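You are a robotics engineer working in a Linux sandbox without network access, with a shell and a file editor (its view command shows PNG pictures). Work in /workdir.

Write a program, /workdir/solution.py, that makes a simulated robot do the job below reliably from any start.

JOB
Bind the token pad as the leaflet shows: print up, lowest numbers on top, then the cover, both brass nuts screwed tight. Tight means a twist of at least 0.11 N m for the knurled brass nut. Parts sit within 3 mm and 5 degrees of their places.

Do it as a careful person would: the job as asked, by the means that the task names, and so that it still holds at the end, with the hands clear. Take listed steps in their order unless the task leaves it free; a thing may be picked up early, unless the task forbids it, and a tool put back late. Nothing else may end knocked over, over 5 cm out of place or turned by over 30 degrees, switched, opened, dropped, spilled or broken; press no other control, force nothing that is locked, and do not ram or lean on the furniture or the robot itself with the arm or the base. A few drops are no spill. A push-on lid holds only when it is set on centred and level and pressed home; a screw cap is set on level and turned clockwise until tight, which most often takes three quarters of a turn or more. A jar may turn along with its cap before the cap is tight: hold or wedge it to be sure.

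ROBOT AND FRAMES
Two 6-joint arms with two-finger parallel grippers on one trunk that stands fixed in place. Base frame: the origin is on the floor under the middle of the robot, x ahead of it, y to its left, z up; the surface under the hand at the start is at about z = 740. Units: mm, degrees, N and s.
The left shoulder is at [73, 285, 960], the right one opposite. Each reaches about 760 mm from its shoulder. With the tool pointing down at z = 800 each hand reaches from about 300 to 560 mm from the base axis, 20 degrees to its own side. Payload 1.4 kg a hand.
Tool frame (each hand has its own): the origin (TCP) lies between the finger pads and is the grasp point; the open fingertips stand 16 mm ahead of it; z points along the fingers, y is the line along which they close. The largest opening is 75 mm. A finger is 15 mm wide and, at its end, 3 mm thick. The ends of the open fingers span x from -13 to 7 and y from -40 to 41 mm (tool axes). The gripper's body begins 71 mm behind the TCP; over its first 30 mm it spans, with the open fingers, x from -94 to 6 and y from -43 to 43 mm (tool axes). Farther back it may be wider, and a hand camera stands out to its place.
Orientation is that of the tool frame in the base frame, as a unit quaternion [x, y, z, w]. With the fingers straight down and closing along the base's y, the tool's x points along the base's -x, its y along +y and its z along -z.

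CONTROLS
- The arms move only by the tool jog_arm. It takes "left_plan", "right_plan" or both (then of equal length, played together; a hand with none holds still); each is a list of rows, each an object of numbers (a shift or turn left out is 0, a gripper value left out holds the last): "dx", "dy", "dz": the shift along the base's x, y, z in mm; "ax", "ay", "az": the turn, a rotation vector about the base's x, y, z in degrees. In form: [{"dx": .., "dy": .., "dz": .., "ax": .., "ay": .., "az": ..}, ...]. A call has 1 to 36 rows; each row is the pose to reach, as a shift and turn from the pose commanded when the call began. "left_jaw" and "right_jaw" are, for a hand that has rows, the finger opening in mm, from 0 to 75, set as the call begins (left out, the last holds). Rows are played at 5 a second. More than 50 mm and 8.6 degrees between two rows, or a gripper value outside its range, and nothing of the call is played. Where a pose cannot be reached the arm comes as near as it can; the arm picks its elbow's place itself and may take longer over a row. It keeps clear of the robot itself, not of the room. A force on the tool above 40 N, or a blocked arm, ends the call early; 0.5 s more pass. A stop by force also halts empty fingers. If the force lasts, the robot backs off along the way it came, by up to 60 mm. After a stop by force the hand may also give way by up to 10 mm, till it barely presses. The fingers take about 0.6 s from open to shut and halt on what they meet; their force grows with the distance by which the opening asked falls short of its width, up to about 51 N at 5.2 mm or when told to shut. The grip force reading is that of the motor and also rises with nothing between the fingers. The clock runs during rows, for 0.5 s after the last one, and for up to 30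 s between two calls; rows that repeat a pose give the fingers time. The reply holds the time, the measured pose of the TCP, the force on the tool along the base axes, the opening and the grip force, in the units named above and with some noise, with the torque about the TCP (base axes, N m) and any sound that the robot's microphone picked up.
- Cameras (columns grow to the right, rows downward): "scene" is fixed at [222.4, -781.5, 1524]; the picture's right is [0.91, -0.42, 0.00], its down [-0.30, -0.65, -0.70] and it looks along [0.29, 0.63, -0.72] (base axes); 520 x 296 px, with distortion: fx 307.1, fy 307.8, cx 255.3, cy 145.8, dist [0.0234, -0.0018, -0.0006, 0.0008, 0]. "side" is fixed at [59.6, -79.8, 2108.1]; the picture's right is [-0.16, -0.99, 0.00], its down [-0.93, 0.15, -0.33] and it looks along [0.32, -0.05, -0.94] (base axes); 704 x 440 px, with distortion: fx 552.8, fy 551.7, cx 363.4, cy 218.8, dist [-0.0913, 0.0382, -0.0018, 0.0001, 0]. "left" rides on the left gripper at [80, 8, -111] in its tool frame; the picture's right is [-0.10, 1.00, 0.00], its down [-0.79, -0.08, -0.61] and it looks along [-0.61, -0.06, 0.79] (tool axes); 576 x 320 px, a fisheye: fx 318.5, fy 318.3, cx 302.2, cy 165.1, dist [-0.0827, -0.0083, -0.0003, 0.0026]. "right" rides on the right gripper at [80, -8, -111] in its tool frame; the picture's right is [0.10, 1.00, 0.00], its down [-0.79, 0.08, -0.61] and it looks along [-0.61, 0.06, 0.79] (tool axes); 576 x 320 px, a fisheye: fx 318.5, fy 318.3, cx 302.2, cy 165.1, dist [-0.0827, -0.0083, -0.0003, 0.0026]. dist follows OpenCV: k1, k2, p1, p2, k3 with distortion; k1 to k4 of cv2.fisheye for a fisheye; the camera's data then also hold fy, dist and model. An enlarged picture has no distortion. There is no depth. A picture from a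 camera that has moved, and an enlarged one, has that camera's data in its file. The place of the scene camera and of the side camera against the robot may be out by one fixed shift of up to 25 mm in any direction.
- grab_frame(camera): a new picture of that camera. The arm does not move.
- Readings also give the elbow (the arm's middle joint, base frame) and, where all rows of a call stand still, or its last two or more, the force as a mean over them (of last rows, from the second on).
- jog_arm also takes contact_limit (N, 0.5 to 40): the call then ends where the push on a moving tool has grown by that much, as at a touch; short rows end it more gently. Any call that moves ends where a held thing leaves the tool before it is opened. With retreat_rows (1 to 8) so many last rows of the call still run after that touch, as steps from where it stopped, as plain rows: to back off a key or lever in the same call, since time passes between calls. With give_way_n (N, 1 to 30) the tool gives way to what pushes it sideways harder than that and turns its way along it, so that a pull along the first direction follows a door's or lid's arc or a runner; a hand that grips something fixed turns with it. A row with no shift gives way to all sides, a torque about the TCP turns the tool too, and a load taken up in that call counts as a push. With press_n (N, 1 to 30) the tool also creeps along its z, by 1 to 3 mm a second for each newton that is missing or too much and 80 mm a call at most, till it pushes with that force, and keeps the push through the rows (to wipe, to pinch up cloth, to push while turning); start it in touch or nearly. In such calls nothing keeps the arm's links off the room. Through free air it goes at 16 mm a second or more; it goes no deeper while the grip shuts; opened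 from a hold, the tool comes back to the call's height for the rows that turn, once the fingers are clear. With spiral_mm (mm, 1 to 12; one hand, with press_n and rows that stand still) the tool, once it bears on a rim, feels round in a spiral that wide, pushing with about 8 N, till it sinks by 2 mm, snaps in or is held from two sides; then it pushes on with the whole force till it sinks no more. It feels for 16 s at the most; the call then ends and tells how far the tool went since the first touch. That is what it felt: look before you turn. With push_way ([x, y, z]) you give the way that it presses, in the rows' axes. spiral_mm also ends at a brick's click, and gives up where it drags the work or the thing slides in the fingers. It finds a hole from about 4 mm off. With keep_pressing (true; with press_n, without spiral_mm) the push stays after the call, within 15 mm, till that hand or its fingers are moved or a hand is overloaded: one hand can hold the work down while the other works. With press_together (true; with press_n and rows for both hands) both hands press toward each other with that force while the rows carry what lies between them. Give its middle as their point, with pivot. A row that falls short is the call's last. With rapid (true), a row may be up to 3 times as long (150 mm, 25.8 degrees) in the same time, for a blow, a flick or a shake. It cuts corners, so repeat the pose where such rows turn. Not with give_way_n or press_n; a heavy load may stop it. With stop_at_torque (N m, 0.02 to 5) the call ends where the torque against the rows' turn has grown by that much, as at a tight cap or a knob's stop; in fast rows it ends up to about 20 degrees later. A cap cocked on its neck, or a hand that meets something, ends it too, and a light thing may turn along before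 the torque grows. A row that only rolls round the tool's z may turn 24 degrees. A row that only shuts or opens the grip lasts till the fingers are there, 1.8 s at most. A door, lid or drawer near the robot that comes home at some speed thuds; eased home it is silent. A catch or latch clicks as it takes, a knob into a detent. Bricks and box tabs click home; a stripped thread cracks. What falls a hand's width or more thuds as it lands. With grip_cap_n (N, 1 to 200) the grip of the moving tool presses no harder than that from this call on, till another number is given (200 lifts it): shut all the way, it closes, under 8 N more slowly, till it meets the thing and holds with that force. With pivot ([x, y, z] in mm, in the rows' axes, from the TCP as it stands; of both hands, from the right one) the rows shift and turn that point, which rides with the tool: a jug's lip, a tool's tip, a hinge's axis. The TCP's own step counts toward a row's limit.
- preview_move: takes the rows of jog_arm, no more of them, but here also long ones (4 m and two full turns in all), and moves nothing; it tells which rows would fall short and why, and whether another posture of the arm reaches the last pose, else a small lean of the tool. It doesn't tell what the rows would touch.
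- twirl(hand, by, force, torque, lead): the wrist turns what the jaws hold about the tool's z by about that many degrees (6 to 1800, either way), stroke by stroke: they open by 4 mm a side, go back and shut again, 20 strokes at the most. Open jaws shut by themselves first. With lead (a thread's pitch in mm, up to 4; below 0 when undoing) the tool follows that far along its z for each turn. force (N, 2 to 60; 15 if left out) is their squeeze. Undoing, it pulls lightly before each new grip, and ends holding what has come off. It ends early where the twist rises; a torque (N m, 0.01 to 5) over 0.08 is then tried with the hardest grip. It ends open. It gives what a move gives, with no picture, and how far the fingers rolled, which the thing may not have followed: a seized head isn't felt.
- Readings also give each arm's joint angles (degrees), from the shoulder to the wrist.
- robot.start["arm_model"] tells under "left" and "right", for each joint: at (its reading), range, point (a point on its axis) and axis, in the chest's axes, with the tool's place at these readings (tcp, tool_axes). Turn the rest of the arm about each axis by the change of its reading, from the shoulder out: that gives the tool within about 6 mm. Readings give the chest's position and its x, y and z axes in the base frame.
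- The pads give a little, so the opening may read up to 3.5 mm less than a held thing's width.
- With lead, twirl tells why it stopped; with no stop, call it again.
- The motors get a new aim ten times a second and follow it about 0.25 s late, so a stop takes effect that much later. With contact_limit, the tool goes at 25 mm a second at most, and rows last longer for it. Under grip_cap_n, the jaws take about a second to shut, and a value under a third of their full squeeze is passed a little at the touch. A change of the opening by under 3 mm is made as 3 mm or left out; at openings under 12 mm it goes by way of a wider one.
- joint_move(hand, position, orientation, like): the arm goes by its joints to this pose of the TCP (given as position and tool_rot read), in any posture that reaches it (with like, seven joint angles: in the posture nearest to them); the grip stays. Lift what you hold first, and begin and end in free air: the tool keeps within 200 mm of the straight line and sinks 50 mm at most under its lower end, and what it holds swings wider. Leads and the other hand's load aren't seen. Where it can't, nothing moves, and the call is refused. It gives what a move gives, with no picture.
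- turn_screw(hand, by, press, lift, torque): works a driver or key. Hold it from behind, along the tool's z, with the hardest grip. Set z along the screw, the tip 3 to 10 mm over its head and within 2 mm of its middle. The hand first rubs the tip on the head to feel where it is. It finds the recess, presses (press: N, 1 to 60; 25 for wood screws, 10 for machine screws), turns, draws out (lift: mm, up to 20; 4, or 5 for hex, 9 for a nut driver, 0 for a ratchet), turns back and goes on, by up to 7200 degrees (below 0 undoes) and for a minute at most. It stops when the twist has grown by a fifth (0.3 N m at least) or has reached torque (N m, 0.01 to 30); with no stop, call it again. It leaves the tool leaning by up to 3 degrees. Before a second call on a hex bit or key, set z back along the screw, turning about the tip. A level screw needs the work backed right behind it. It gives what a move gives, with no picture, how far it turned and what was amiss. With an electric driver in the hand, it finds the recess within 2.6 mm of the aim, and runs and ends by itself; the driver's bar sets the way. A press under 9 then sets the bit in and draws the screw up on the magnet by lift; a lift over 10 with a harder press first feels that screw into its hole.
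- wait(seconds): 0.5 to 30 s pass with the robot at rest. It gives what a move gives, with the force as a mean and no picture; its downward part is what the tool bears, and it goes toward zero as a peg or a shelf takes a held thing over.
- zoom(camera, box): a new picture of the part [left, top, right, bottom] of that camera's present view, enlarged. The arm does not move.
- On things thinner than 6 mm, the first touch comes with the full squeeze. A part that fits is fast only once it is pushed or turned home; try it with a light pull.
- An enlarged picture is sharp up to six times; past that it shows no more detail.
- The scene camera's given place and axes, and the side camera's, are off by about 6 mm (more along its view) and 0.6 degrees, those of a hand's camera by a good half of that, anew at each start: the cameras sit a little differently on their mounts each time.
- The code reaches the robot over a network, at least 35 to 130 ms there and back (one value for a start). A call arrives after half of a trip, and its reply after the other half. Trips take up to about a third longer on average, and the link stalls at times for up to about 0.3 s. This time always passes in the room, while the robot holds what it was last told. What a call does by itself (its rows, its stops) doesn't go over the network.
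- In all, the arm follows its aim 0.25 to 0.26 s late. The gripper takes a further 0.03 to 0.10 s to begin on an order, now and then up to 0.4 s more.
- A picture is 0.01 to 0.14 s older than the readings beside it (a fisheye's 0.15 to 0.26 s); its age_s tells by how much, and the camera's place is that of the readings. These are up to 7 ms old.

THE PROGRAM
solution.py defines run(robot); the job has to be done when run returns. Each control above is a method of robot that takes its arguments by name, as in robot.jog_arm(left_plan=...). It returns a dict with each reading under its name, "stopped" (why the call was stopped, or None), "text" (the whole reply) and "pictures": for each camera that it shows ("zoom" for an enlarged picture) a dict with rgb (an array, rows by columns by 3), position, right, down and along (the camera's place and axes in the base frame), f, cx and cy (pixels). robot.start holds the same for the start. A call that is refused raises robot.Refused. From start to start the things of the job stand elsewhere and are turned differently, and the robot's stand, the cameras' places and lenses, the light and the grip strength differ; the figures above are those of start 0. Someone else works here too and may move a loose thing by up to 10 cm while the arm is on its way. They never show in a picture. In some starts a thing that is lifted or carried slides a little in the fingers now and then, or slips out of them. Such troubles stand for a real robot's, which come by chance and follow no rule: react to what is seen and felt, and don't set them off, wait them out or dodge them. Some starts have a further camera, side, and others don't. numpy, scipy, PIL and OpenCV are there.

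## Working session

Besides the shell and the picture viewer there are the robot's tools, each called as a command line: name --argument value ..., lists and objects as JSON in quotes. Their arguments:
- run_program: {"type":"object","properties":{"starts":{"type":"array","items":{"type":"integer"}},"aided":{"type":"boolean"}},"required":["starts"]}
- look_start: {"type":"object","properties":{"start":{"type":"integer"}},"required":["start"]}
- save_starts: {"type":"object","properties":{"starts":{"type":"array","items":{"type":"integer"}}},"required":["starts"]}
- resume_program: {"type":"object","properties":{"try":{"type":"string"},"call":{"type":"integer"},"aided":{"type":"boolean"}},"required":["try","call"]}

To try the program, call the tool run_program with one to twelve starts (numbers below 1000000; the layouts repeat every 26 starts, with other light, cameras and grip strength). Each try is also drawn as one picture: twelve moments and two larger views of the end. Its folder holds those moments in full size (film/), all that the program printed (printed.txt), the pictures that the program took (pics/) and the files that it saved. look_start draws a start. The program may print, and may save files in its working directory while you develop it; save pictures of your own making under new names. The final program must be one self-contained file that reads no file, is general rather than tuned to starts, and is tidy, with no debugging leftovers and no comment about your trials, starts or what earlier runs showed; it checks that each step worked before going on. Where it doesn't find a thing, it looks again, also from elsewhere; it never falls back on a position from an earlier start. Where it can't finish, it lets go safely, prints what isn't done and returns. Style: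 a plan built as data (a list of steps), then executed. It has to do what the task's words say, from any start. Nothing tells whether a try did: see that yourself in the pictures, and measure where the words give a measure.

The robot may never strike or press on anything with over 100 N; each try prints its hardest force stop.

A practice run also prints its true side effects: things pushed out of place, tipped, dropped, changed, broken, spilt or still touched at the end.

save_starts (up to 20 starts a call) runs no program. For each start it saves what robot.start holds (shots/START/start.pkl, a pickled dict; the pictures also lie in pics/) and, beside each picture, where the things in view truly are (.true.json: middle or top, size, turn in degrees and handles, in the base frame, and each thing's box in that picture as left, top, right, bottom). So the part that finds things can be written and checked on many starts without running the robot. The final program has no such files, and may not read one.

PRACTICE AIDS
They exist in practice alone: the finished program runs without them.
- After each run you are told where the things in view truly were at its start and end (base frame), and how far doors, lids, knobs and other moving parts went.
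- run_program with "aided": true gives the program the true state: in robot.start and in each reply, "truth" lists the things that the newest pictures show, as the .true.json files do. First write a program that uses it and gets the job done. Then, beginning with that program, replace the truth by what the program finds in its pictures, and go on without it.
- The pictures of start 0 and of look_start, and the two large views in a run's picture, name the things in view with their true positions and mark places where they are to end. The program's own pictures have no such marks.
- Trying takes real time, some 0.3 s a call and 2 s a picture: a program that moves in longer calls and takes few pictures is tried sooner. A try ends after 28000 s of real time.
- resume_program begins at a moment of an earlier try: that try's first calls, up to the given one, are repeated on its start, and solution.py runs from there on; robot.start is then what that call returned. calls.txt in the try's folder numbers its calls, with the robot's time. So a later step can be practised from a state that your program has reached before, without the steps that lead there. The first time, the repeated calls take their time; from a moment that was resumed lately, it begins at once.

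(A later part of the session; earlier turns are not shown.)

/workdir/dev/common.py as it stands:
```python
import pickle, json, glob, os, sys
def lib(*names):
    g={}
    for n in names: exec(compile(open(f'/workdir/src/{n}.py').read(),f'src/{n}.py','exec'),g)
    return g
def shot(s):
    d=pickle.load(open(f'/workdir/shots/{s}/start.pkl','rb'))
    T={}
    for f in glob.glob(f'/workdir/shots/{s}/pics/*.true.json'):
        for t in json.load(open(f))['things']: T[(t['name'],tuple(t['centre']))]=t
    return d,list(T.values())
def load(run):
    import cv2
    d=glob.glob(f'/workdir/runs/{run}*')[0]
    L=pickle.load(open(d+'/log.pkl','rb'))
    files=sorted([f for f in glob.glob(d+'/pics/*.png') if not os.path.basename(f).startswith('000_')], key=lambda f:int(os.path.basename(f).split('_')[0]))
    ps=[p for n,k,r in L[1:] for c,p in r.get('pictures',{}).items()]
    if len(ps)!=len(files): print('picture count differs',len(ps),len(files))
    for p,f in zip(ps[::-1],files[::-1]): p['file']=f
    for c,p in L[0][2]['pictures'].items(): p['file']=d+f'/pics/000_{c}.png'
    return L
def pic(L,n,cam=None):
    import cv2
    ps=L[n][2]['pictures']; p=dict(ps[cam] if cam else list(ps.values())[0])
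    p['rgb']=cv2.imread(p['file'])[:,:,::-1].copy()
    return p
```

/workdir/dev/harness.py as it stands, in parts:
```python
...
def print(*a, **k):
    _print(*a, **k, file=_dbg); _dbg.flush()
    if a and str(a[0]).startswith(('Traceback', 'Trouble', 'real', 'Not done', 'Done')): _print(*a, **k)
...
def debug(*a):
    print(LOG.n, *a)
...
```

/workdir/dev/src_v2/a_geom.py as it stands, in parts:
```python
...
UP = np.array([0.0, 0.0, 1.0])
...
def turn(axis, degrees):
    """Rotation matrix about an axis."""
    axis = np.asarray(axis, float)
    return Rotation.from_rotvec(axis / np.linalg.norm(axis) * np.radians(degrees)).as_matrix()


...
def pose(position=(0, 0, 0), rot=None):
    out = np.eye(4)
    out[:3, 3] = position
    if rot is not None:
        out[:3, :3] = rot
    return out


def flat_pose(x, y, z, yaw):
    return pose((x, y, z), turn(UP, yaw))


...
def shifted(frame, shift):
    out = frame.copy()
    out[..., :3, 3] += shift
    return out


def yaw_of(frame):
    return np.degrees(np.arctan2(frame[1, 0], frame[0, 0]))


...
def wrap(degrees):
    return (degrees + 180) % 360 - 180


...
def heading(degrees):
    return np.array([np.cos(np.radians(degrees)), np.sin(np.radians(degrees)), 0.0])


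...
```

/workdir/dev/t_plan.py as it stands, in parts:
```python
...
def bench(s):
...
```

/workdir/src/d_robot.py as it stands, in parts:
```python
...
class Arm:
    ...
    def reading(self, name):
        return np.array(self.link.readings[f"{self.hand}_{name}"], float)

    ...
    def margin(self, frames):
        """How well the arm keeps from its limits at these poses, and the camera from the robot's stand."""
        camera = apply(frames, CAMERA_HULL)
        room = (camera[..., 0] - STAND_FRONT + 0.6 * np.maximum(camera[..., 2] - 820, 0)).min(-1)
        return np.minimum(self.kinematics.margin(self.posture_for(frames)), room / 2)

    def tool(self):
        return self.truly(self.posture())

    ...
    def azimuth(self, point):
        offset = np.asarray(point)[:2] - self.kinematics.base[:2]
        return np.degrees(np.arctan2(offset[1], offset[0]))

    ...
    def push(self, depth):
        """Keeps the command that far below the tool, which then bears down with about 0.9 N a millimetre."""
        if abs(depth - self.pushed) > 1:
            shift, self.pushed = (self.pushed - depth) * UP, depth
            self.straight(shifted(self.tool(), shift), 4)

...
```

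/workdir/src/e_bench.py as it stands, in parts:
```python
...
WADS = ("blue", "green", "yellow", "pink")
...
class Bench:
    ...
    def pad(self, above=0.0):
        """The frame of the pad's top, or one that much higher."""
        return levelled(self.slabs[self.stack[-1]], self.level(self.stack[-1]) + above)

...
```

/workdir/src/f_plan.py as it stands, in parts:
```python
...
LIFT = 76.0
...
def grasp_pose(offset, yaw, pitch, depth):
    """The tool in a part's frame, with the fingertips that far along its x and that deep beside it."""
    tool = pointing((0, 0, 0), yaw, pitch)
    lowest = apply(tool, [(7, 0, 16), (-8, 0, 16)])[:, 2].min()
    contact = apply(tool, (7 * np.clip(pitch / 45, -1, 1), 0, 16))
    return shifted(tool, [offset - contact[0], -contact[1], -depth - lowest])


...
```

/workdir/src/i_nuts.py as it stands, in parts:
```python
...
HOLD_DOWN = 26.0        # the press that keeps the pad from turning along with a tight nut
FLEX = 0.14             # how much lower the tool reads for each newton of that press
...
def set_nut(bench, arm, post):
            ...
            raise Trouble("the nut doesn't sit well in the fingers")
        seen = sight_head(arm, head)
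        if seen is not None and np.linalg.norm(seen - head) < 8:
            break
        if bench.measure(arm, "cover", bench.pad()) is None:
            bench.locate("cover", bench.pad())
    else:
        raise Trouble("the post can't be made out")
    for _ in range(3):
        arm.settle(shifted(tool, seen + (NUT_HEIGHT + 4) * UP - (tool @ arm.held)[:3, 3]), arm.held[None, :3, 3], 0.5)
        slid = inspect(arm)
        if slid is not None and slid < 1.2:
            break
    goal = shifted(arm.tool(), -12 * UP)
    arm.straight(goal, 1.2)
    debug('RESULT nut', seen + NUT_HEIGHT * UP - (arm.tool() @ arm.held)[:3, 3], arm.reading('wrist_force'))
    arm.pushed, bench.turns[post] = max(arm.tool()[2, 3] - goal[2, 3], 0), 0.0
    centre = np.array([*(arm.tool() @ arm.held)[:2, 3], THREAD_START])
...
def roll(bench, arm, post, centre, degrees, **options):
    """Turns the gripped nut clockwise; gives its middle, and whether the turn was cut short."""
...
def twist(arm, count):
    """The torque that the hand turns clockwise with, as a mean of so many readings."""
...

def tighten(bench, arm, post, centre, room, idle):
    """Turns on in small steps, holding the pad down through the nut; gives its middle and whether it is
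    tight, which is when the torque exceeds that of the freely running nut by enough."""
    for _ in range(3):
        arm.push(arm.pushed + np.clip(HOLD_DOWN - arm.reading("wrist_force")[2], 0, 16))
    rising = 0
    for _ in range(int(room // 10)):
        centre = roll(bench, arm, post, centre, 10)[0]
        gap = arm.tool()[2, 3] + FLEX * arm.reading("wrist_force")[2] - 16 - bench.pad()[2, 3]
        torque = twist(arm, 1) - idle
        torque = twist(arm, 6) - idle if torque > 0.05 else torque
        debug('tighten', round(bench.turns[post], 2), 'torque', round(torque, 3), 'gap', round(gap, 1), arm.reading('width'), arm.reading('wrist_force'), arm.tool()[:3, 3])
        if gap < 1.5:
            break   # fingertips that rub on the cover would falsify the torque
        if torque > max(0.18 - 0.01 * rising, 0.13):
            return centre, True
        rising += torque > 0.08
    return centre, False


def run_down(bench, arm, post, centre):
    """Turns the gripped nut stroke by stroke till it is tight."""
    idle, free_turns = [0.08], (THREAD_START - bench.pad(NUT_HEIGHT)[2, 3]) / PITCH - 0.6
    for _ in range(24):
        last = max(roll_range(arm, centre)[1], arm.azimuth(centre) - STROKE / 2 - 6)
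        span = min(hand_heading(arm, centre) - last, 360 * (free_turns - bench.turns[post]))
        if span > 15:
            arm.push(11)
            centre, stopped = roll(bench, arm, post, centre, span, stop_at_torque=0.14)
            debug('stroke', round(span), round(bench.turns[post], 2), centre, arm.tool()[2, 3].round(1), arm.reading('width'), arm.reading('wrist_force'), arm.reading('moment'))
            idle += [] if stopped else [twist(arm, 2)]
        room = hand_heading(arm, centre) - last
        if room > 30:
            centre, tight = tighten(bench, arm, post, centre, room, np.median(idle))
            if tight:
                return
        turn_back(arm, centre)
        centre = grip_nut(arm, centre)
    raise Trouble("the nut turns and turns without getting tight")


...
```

```bash
cd /workdir && grep -E "tighten|stroke|regrip|RESULT nut|on post|STOPPED|fit right cover" runs/038_start0/dbg.txt | cut -c1-135 | awk '$1>440 && $1<690' | tail -62
```

```text
466 RESULT nut [0.72 0.17 2.78] [5.7 1.3 4. ]
468 stroke 156 0.43 [ 493.44 -265.8   803.37] 810.2 20.4 [-3.6 -0.5  6.8] [-0.15  0.15  0.06]
477 regrip [-0.18 -0.17  0.  ] [ 0.71  0.68 -1.24] 20.2
479 stroke 179 0.93 [ 494.77 -267.78  802.87] 812.5 19.5 [ 5.1 -0.2  4.4] [-0.08  0.09  0.01]
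487 regrip [-0.85  2.23  0.  ] [ 0.63  1.2  -1.21] 19.3
489 stroke 180 1.43 [ 494.8  -265.55  802.37] 812.4 19.3 [ 5.1 -0.4  5.5] [-0.09  0.25  0.06]
497 regrip [-0.25 -0.2   0.  ] [-0.79 -0.74 -1.79] 19.3
499 stroke 180 1.92 [ 493.63 -267.23  801.88] 811.2 19.3 [ 1.7 -0.9  6.4] [-0.13  0.11  0.06]
508 regrip [0.36 1.47 0.  ] [-0.62  0.59  0.18] 19.3
510 stroke 180 2.42 [ 492.97 -265.39  801.38] 812.4 19.3 [-2.1  1.   5.2] [-0.12  0.12  0.09]
517 regrip [0.57 0.11 0.  ] [-0.2  -0.39  2.04] 19.3
519 stroke 180 2.92 [ 494.03 -264.45  800.88] 814.1 19.3 [ 4.2 -2.1  6.2] [0.01 0.12 0.07]
526 regrip [-0.52  0.03  0.  ] [0.64 0.57 1.2 ] 19.3
528 stroke 180 3.42 [ 494.05 -265.08  800.38] 812.8 19.3 [ 2.7 -1.   4.5] [-0.02  0.11  0.09]
536 regrip [-0.57  1.04  0.  ] [-0.3   1.18 -1.75] 19.3
538 stroke 180 3.91 [ 492.19 -263.8   799.89] 808.8 19.3 [-4.7 -0.7  6.4] [-0.12  0.12  0.08]
546 regrip [ 0.72 -0.06  0.  ] [0.36 0.21 0.2 ] 19.3
548 stroke 180 4.41 [ 493.88 -264.55  799.39] 810.7 19.3 [ 1.5 -0.7  5.7] [-0.1   0.16  0.07]
557 regrip [-0.38  1.13  0.  ] [-0.72 -0.04 -2.04] 19.3
559 stroke 180 4.91 [ 491.88 -264.51  798.89] 808.2 19.3 [ 3.4 -1.8  6.8] [-0.02  0.21  0.07]
567 regrip [0.7  1.44 0.  ] [ 0.78  0.72 -0.68] 19.3
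569 stroke 180 5.41 [ 493.68 -263.63  798.39] 809.1 19.3 [ 6.4 -1.2  6.9] [-0.11  0.27  0.06]
577 regrip [-0.57  1.71  0.  ] [ 0.55  0.57 -0.83] 19.3
579 stroke 32 5.5 [ 493.39 -262.32  798.3 ] 808.2 19.3 [-3.6 -0.8  4. ] [0.13 0.13 0.05]
584 tighten 5.52 torque 0.0 gap 5.8 19.3 [-7.8  1.  18.4] [ 494.63 -263.2   805.93]
585 tighten 5.55 torque -0.04 gap 5.8 19.3 [-3.5  0.8 20.5] [ 494.98 -263.26  805.68]
586 tighten 5.58 torque -0.01 gap 5.7 19.3 [-3.2  0.5 18.3] [ 495.49 -263.57  805.84]
587 tighten 5.61 torque -0.03 gap 5.8 19.3 [-3.7 -1.  18.8] [ 495.58 -263.83  805.84]
588 tighten 5.63 torque -0.02 gap 5.7 19.3 [ 0.5  0.4 18.8] [ 495.55 -263.75  805.76]
589 tighten 5.66 torque 0.02 gap 5.5 19.3 [-2.7 -0.7 18.5] [ 495.62 -263.61  805.6 ]
590 tighten 5.69 torque 0.03 gap 5.6 19.3 [ 0.2 -1.7 19.2] [ 495.9  -263.69  805.57]
591 tighten 5.72 torque 0.03 gap 5.5 19.3 [ 1.6 -0.7 19.9] [ 495.79 -263.53  805.46]
592 tighten 5.75 torque 0.02 gap 4.9 19.3 [-6.9 -0.4 17.5] [ 495.6  -263.19  805.18]
593 tighten 5.77 torque -0.04 gap 5.3 19.3 [ 3.3 -0.5 18.6] [ 495.86 -263.21  805.4 ]
594 tighten 5.8 torque -0.01 gap 5.1 19.3 [-0.1 -1.9 20.6] [ 495.86 -263.3   804.92]
595 tighten 5.83 torque -0.01 gap 4.6 19.3 [-0.4 -2.6 19.8] [ 495.9  -263.55  804.58]
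596 tighten 5.86 torque -0.05 gap 4.6 19.3 [-0.7 -3.1 20.3] [ 496.09 -263.04  804.46]
602 tighten 5.88 torque 0.023 gap 4.6 19.3 [-2.8 -2.4 19.5] [ 497.04 -262.42  804.24]
609 regrip [-0.83  2.01  0.  ] [ 0.87 -0.43  0.64] 19.3
613 tighten 5.91 torque 0.0 gap 6.9 19.3 [-4.7  0.9 17.4] [ 497.98 -261.45  807.15]
619 tighten 5.94 torque 0.007 gap 6.5 19.3 [-2.9  0.4 16.3] [ 498.71 -262.2   807.04]
620 tighten 5.96 torque 0.0 gap 6.4 19.3 [-3.5  0.2 15.7] [ 498.79 -262.24  806.92]
626 tighten 5.99 torque 0.052 gap 6.5 19.3 [-1.9  1.2 16.1] [ 499.22 -262.45  806.96]
632 tighten 6.02 torque 0.09 gap 6.2 19.3 [-2.7  1.  16.1] [ 499.12 -262.96  806.76]
638 tighten 6.04 torque 0.165 gap 5.9 19.3 [-2.4 -0.1 15.2] [ 500.37 -263.25  806.6 ]
644 tighten 6.07 torque 0.148 gap 6.2 19.3 [ 0.   0.  16.1] [ 501.97 -263.67  806.65]
650 tighten 6.09 torque 0.15 gap 6.0 19.3 [-1.9  0.  15.2] [ 504.35 -265.04  806.5 ]
656 tighten 6.12 torque 0.132 gap 5.8 19.3 [ 1.8 -0.3 15.9] [ 506.4  -265.75  806.37]
662 tighten 6.15 torque 0.158 gap 5.5 19.3 [-0.7 -1.3 14.3] [ 507.87 -266.1   806.31]
668 fit right cover True [1.   1.   0.93 0.7  0.   0.31] [ 539.56 -229.65  788.26] 56.3 tilt 1.16 [0.38 1.  ]
670 on post 0 [-0.03 -0.26 12.15]
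674 fit right cover True [1.   1.   0.93 0.89 0.   0.44] [ 539.79 -229.79  788.28] 56.34 tilt 0.81 [0.47 1.  ]
676 on post 0 [-0.01 -0.16 11.85]
```

```bash
cd /workdir && python3 - <<'E'
import re
for s in (0,2,5,8,11,13):
    L=[l.split() for l in open(f'runs/038_start{s}/dbg.txt')]
    seq=[]
    for l in L:
        if len(l)>1 and l[1]=='tighten':
            t=' '.join(l); f=re.findall(r'\[([^\]]*)\]',t)[0].split()
            seq.append((float(l[2]),float(l[4]),float(l[6]),float(f[2])))
        elif len(l)>2 and l[1]=='CHECKPOINT' and seq:
            print(s,len(seq),' | '.join(f'{a:.2f} T{b:.3f} g{c:.0f} F{d:.0f}' for a,b,c,d in seq[-5:])); seq=[]
E
cat dev/t_plan.py; cat src/a_geom.py | sed -n 1,166p
```

```text
0 24 6.04 T0.165 g6 F15 | 6.07 T0.148 g6 F16 | 6.09 T0.150 g6 F15 | 6.12 T0.132 g6 F16 | 6.15 T0.158 g6 F14
2 19 5.91 T-0.095 g7 F22 | 5.94 T0.025 g6 F21 | 5.96 T0.015 g6 F21 | 5.99 T0.110 g6 F21 | 6.01 T0.190 g6 F21
2 20 5.94 T0.015 g7 F23 | 5.96 T0.015 g7 F23 | 5.99 T0.103 g6 F22 | 6.02 T0.148 g6 F22 | 6.04 T0.260 g6 F22
5 20 5.94 T-0.030 g5 F14 | 5.97 T0.032 g4 F15 | 5.99 T0.062 g4 F15 | 6.02 T0.122 g4 F16 | 6.04 T0.177 g4 F15
5 21 5.96 T0.045 g4 F20 | 5.99 T0.060 g4 F18 | 6.02 T0.147 g4 F18 | 6.04 T0.165 g4 F19 | 6.07 T0.173 g4 F19
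8 20 5.94 T0.033 g6 F15 | 5.96 T0.083 g6 F15 | 5.99 T0.153 g6 F16 | 6.01 T0.160 g6 F15 | 6.04 T0.227 g6 F15
8 21 5.97 T0.035 g6 F19 | 5.99 T0.055 g6 F21 | 6.02 T0.113 g6 F20 | 6.05 T0.158 g6 F21 | 6.07 T0.213 g6 F19
11 30 6.21 T0.035 g4 F19 | 6.24 T0.052 g4 F20 | 6.27 T0.083 g4 F20 | 6.29 T0.108 g4 F19 | 6.32 T0.213 g3 F20
11 20 5.94 T-0.040 g5 F16 | 5.97 T-0.010 g4 F16 | 5.99 T0.040 g4 F15 | 6.02 T0.132 g5 F17 | 6.04 T0.187 g5 F16
13 22 5.99 T0.107 g8 F17 | 6.02 T0.127 g7 F16 | 6.04 T0.135 g7 F15 | 6.07 T0.142 g8 F17 | 6.10 T0.150 g7 F15
13 21 5.96 T-0.005 g4 F17 | 5.99 T0.033 g4 F16 | 6.02 T0.108 g4 F17 | 6.04 T0.133 g4 F17 | 6.07 T0.163 g4 F17
from common import *
import numpy as np, time
np.set_printoptions(suppress=True,precision=0,linewidth=190)
G=lib('a_geom','b_cam','c_vision','d_robot','e_bench','f_plan'); globals().update(G)
LINES=[]
G['debug']=lambda *a: LINES.append(a)
class R:
    class Refused(Exception): pass
def bench(s):
    d,T=shot(s); r=R(); r.start=d; b=Bench(r)
    for t in T:
        F=flat_pose(*t['centre'][:2],t['foot_top_z'][1],t['yaw']); n=t['name']
        if 'nut' in n: b.note('nut',F)
        elif 'wad' in n: b.note(n.split()[0],F)
        elif 'pad cover' in n: b.note('cover',F)
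        elif 'board' in n: b.note('board',levelled(F,743.7))
    return b
if __name__=='__main__':
  for s in range(26):
    b=bench(s); t=time.time(); c=site_costs(b,b.pad()[None])[0]; out=[f'{s:2d} board {b.pad()[:2,3]} cost {c:.0f}']
    if c>30:
        spots,costs=free_spots(b,'board',b.pad()); sc=site_costs(b,spots)
        m=best_move(b,'board',b.pad(),spots,costs+3*sc+0.1*distance(spots,b.pad()),False)
        if m: out.append(f'-> {m.end[:2,3]} turn {wrap(yaw_of(m.end)-yaw_of(b.pad())):.0f} c{site_costs(b,m.end[None])[0]:.0f}'); b.slabs['board']=m.end
        else: out.append('NO BOARD MOVE')
    post=0
    for name in (*WADS,'cover','nut','nut'):
        F=b.nuts[0] if name=='nut' else b.slabs[name]; o=name[:2]+':'
        for k in range(4):
            goals=np.array([pose(b.heads()[post]+5*UP,turn(UP,y)) for y in range(0,360,20)]) if name=='nut' else b.pad(THICKNESS[name])[None]
            m,last=next_move(b,name,F,goals,turning_costs(b.arms,b.heads()[[post]]) if name=='nut' else np.zeros(1))
            if not m: o+='FAIL'; break
            sk=wrap(2*yaw_of(m.grip))/2 if name!='nut' else 0
            o+=f"{m.arm.hand[0].upper()}{180-tilt_of(m.grip):.0f}"+(f's{sk:.0f}' if abs(sk)>1 else '')
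            if last: break
            b.forget(name,F); F=m.end; b.note(name,F)
        b.forget(name,F)
        if name=='nut': post+=1
        else: P=b.pad(THICKNESS[name]); b.slabs.pop(b.stack[-1]); b.stack.append(name); b.slabs[name]=P
        out.append(o)
    print(*out,f'{time.time()-t:.0f}s')
import collections
import copy
import itertools

import cv2
import numpy as np
from scipy.spatial import ConvexHull, cKDTree
from scipy.spatial.transform import Rotation

UP = np.array([0.0, 0.0, 1.0])
HANDS = ("left", "right")


# ---------------------------------------------------------------- geometry

def turn(axis, degrees):
    """Rotation matrix about an axis."""
    axis = np.asarray(axis, float)
    return Rotation.from_rotvec(axis / np.linalg.norm(axis) * np.radians(degrees)).as_matrix()


def rotvec(rot):
    return np.degrees(Rotation.from_matrix(rot).as_rotvec())


def from_rotvec(degrees):
    return Rotation.from_rotvec(np.radians(degrees)).as_matrix()


def pose(position=(0, 0, 0), rot=None):
    out = np.eye(4)
    out[:3, 3] = position
    if rot is not None:
        out[:3, :3] = rot
    return out


def flat_pose(x, y, z, yaw):
    return pose((x, y, z), turn(UP, yaw))


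def inverse(frame):
    return pose(-frame[:3, :3].T @ frame[:3, 3], frame[:3, :3].T)


def apply(frame, points):
    """Points moved by a pose, or by each of a stack of poses."""
    origin = frame[:3, 3] if frame.ndim == 2 else frame[..., None, :3, 3]
    return np.asarray(points, float) @ frame[..., :3, :3].swapaxes(-1, -2) + origin


def shifted(frame, shift):
    out = frame.copy()
    out[..., :3, 3] += shift
    return out


def yaw_of(frame):
    return np.degrees(np.arctan2(frame[1, 0], frame[0, 0]))


def tilt_of(frame):
    return np.degrees(np.arccos(np.clip(frame[2, 2], -1, 1)))


def wrap(degrees):
    return (degrees + 180) % 360 - 180


def unit(vector):
    return vector / (np.linalg.norm(vector, axis=-1, keepdims=True) + 1e-12)


def heading(degrees):
    return np.array([np.cos(np.radians(degrees)), np.sin(np.radians(degrees)), 0.0])


def between(start, end, share):
    """The pose that share of the way from one pose to another."""
    rot = from_rotvec(share * rotvec(end[:3, :3] @ start[:3, :3].T)) @ start[:3, :3]
    return pose(start[:3, 3] + share * (end[:3, 3] - start[:3, 3]), rot)


def difference(frame, other):
    """Shift and turn from the other pose to this one."""
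    return np.concatenate([frame[:3, 3] - other[:3, 3], rotvec(frame[:3, :3] @ other[:3, :3].T)])


def distance(frame, other):
    return np.linalg.norm(frame[..., :3, 3] - other[..., :3, 3], axis=-1)


def pointing(position, yaw, pitch=0.0):
    """A tool pose with level jaws, the fingers leaning from straight down toward the heading yaw."""
    rot = np.column_stack([-heading(yaw), heading(yaw + 90), -UP])
    return pose(position, rot @ turn((0, 1, 0), -pitch))


def levelled(frame, height):
    return flat_pose(*frame[:2, 3], height, yaw_of(frame))


def ring(count):
    angles = np.arange(count) * 2 * np.pi / count
    return np.column_stack([np.cos(angles), np.sin(angles), np.zeros(count)])


def outside(hulls, points):
    """About how far each point lies outside the nearest of some convex bodies."""
    planes = [ConvexHull(hull).equations for hull in hulls]
    return np.min([(points @ faces[:, :3].T + faces[:, 3]).max(-1) for faces in planes], 0)


# -------------------------------------------------------------- kinematics

class Kinematics:
    """Closed-form model of one arm. A posture is (azimuth, upper arm's pitch, forearm's pitch,
    wrist's pitch, side swing, roll) in degrees, with the pitches counted from straight up."""

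    def __init__(self, model, chest):
        points, axes = np.array(model["point"]) + chest, np.array(model["axis"])
        wrist = points[5] + axes[5] * ((points[6] - points[5]) @ axes[5])
        self.base = np.array([*points[0, :2], points[1, 2]])
        self.shoulder = np.linalg.norm(points[1] - self.base)
        self.upper = np.linalg.norm(points[3] - points[1])
        self.fore = np.linalg.norm(points[4] - points[3])
        self.link = np.linalg.norm(wrist - points[4])
        self.wrist = np.array(model["tool_axes"]) @ (wrist - chest - model["tcp"])

    def joints(self, posture):
        """Shoulder, elbow, forearm's end and wrist."""
        out = heading(posture[0])
        points = [self.base + self.shoulder * out]
        for length, pitch in zip((self.upper, self.fore, self.link), np.radians(posture[1:4])):
            points.append(points[-1] + length * (np.sin(pitch) * out + np.cos(pitch) * UP))
        return np.array(points)

    def forward(self, posture):
        rot = Rotation.from_euler("ZYX", [posture[0], posture[3], posture[4]], degrees=True).as_matrix()
        rot = rot @ turn(UP, posture[5])
        return pose(self.joints(posture)[-1] - rot @ self.wrist, rot)

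    def solve(self, frames):
        """Postures for a stack of tool poses; out of reach, the elbow comes out bent backward."""
        rot = frames[..., :3, :3]
        wrist = frames[..., :3, 3] + rot @ self.wrist - self.base
        azimuth = np.arctan2(wrist[..., 1], wrist[..., 0])
        c, s = np.cos(azimuth)[..., None], np.sin(azimuth)[..., None]
        outward, sideways = c * rot[..., 0, :] + s * rot[..., 1, :], c * rot[..., 1, :] - s * rot[..., 0, :]
        pitch = np.arctan2(outward[..., 2], rot[..., 2, 2]) % (2 * np.pi)
        swing = -np.arcsin(np.clip(sideways[..., 2], -1, 1))
        roll = np.arctan2(sideways[..., 0], sideways[..., 1])
        r = np.hypot(wrist[..., 0], wrist[..., 1]) - self.shoulder - self.link * np.sin(pitch)
        h = wrist[..., 2] - self.link * np.cos(pitch)
        cosine = (r * r + h * h - self.upper ** 2 - self.fore ** 2) / (2 * self.upper * self.fore)
        bend = np.arccos(np.clip(cosine, -1, 1))
        upper = np.arctan2(r, h) - np.arctan2(self.fore * np.sin(bend), self.upper + self.fore * np.cos(bend))
        bend = bend - 3.5 * np.maximum(cosine - 1, 0)
        return np.degrees(np.stack([azimuth, upper, upper + bend, pitch, swing, roll], -1))

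    @staticmethod
    def margin(posture):
        """How many degrees a posture keeps from its limits."""
        azimuth, upper, fore, pitch, swing, roll = np.moveaxis(posture, -1, 0)
        return np.min([(fore - upper - 12) / 2, 135 - fore + upper, 100 - abs(azimuth), upper + 35,
                       84 - abs(pitch - fore - 13.75), 70 - abs(swing), 112 - abs(roll)], axis=0)
```

```bash
cd /workdir && python3 - <<'E'
import re
p='src/i_nuts.py'; s=open(p).read()
old=s[s.index("    for _ in range(3):\n        arm.push(arm.pushed + np.clip(HOLD_DOWN"):s.index("def run_down")]
new='''    torque = 0.0
    for _ in range(int(room // 10)):
        hold_down(arm)
        centre, before = roll(bench, arm, post, centre, 10)[0], torque
        gap = arm.tool()[2, 3] + FLEX * arm.reading("wrist_force")[2] - 16 - bench.pad()[2, 3]
        torque = twist(arm, 1) - idle
        torque = twist(arm, 6) - idle if torque > 0.05 else torque
        debug('tighten', round(bench.turns[post], 2), 'torque', round(torque, 3), 'gap', round(gap, 1), arm.reading('width'), arm.reading('wrist_force'), arm.tool()[:3, 3], round(arm.pushed))
        if gap < 1.5:
            break   # fingertips that rub on the cover would falsify the torque
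        if torque > 0.16 or min(torque, before) > 0.13:
            return centre, True
    return centre, False


'''
s=s.replace(old,new)
s=s.replace('''def tighten(''','''def hold_down(arm):
    for _ in range(4):
        missing = HOLD_DOWN - arm.reading("wrist_force")[2]
        if missing > 4:
            arm.push(min(arm.pushed + min(missing, 16), 70))


def tighten(''')
open(p,'w').write(s)
E
cd dev && cat common.py | head -40 && python3 - <<'E'
from t_plan import *
for s in (7,20,17):
    b=bench(s)
    print(s)
    for k,F in b.slabs.items(): print('  ',k,F[:3,3],round(yaw_of(F)),[ (round(np.linalg.norm((F[:3,3]-a.kinematics.base)[:2])),round(wrap(2*(yaw_of(F)-a.azimuth(F[:3,3])))/2)) for a in b.arms])
    print('  nuts',[n[:2,3] for n in b.nuts])
E
```

```text
import pickle, json, glob, os, sys
def lib(*names):
    g={}
    for n in names: exec(compile(open(f'/workdir/src/{n}.py').read(),f'src/{n}.py','exec'),g)
    return g
def shot(s):
    d=pickle.load(open(f'/workdir/shots/{s}/start.pkl','rb'))
    T={}
    for f in glob.glob(f'/workdir/shots/{s}/pics/*.true.json'):
        for t in json.load(open(f))['things']: T[(t['name'],tuple(t['centre']))]=t
    return d,list(T.values())
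def load(run):
    import cv2
    d=glob.glob(f'/workdir/runs/{run}*')[0]
    L=pickle.load(open(d+'/log.pkl','rb'))
    files=sorted([f for f in glob.glob(d+'/pics/*.png') if not os.path.basename(f).startswith('000_')], key=lambda f:int(os.path.basename(f).split('_')[0]))
    ps=[p for n,k,r in L[1:] for c,p in r.get('pictures',{}).items()]
    if len(ps)!=len(files): print('picture count differs',len(ps),len(files))
    for p,f in zip(ps[::-1],files[::-1]): p['file']=f
    for c,p in L[0][2]['pictures'].items(): p['file']=d+f'/pics/000_{c}.png'
    return L
def pic(L,n,cam=None):
    import cv2
    ps=L[n][2]['pictures']; p=dict(ps[cam] if cam else list(ps.values())[0])
    p['rgb']=cv2.imread(p['file'])[:,:,::-1].copy()
    return p
7
   board [ 545. -218.  744.] -58 [(710, -11), (492, -68)]
   blue [693. 317. 750.] -72 [(633, -74), (884, 64)]
   green [459. -35. 750.] -54 [(521, -14), (479, -88)]
   yellow [543. 173. 750.] -139 [(499, 56), (676, -3)]
   pink [ 415. -384.  750.] 84 [(771, -33), (365, -83)]
   cover [578. -26. 757.] -87 [(612, -55), (586, 65)]
  nuts [array([390., 358.]), array([ 610., -364.])]
20
   board [478. -94. 744.] 146 [(574, 9), (466, -60)]
   blue [635. 126. 750.] -104 [(601, -87), (716, 39)]
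   green [ 370. -351.  750.] 29 [(721, -86), (314, 38)]
   yellow [400. 198. 750.] 58 [(355, 75), (603, 2)]
   pink [ 592. -368.  750.] 15 [(854, 66), (536, 22)]
   cover [630. -59. 757.] -87 [(674, -55), (619, 70)]
  nuts [array([402.,  58.]), array([ 588., -267.])]
17
   board [516. -98. 744.] -119 [(605, -78), (499, 37)]
   blue [578. 242. 750.] -112 [(521, 74), (750, 22)]
   green [ 317. -237.  750.] 26 [(595, -90), (265, 12)]
   yellow [424.  82. 750.] -112 [(424, -81), (528, 22)]
   pink [ 535. -440.  750.] 53 [(879, -70), (495, 69)]
   cover [ 683. -171.  757.] -65 [(781, -28), (636, -77)]
  nuts [array([380., 249.]), array([ 519., -207.])]
```

```bash
cd /workdir && grep -h "move cover" runs/038_start*/dbg.txt | cut -c1-120; cd dev && python3 - <<'E'
from t_plan import *
np.set_printoptions(precision=1)
# radii of parts from the nearer base
rows=[]
for s in range(26):
    b=bench(s)
    f=lambda F:min(np.linalg.norm((F[:3,3]-a.kinematics.base)[:2]) for a in b.arms)
    rows.append([f(b.slabs['board']),max(f(b.slabs[w]) for w in WADS),f(b.slabs['cover']),max(map(f,b.nuts))])
rows=np.array(rows); print('max',rows.max(0),'sorted cover',np.sort(rows[:,2])[-8:], 'wads',np.sort(rows[:,1])[-8:],'nuts',np.sort(rows[:,3])[-8:])
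b=bench(17); a=b.arms[1]
for p in (30,38,45,50):
    r=max(r for r in range(500,800,2) if a.margin(flat_pose(60+r,-300,750,0)@grasp_pose(0,0,p,0))>4); print('pitch',p,'tip reach',r)
def best(F,name,lean,skews=(0,-14,14,-27,27),depth=5):
    G_=np.array([pose((o,0,0))@pose(rot=turn((1,0,0),l))@grasp_pose(0,y+sk,p,depth) for o in range(-60,61,20) for y in (0,180) for sk in skews for p in (-10,0,10,20,30,38,45) for l in (lean,-lean)])
    return max(np.minimum(a.margin(F@G_),a.margin(shifted(F@G_,LIFT*UP))+4).max() for a in b.arms)
for s,n in ((17,'cover'),(7,'blue'),(20,'blue')):
    b=bench(s); F=b.slabs[n]
    print(s,n,'by lean',[round(best(F,n,l),1) for l in (0,4,8,12,16,20)])
    a=min(b.arms,key=lambda a:np.linalg.norm((F[:3,3]-a.kinematics.base)[:2]))
    print('   by pull',[round(best(shifted(F,-d*heading(a.azimuth(F[:3,3]))),n,0),1) for d in (0,10,20,30,40,60,80)])
E
```

```text
349 move cover False right 103 grip [ 6.17 -1.54 11.26] 166 45 to [430. -60. 743.] -160
375 move cover True right 3 grip [ 0.   0.  12.5] 180 0 to [ 504.95 -212.14  786.7 ] 97
354 move cover False right 64 grip [26.36 -0.   11.26] 180 45 to [460.   0. 743.] 140
381 move cover True right 5 grip [ 0.99  0.   13.46] 360 8 to [ 412.69 -180.25  786.7 ] -17
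364 move cover False right 82 grip [ 6.17 -1.54 11.26] 166 45 to [ 520. -240.  743.] -100
387 move cover True right 0 grip [ 0.   0.  12.5] 180 0 to [371.73 -22.25 786.7 ] 139
293 move cover False right 45 grip [ 6.36 -0.   11.26] 180 45 to [ 520. -210.  743.] 120
317 move cover True right 0 grip [ 0.   0.  12.5] 180 0 to [ 335.45 -324.48  786.7 ] -120
319 move cover False left 40 grip [-6.36  0.   11.26] 360 45 to [310.  60. 743.] -120
341 move cover True right 0 grip [ 0.   0.  12.5] 180 0 to [394.95 -91.12 786.7 ] 176
295 move cover True right 32 grip [22.02 -0.   12.31] 180 16 to [370.5  -68.79 786.7 ] -126
max [521.3 666.  647.7 668.7] sorted cover [618.9 621.8 625.1 630.7 636.3 638.2 639.9 647.7] wads [614.  623.5 625.9 630.2 633.3 640.7 643.8 666. ] nuts [599.1 603.8 607.2 609.8 615.  630.2 642.5 668.7]
pitch 30 tip reach 612
pitch 38 tip reach 646
pitch 45 tip reach 672
pitch 50 tip reach 690
17 cover by lean [np.float64(-15.7), np.float64(-2.9), np.float64(10.8), np.float64(15.7), np.float64(19.6), np.float64(22.8)]
   by pull [np.float64(-15.7), np.float64(-8.1), np.float64(2.7), np.float64(10.0), np.float64(13.7), np.float64(19.4), np.float64(24.0)]
7 blue by lean [np.float64(-5.6), np.float64(9.6), np.float64(14.9), np.float64(19.0), np.float64(22.4), np.float64(25.3)]
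   by pull [np.float64(-5.6), np.float64(5.9), np.float64(11.0), np.float64(14.3), np.float64(17.2), np.float64(22.1), np.float64(26.4)]
20 blue by lean [np.float64(1.7), np.float64(11.9), np.float64(16.8), np.float64(20.7), np.float64(24.0), np.float64(26.8)]
   by pull [np.float64(1.7), np.float64(9.7), np.float64(13.4), np.float64(16.5), np.float64(19.2), np.float64(24.0), np.float64(28.1)]
```

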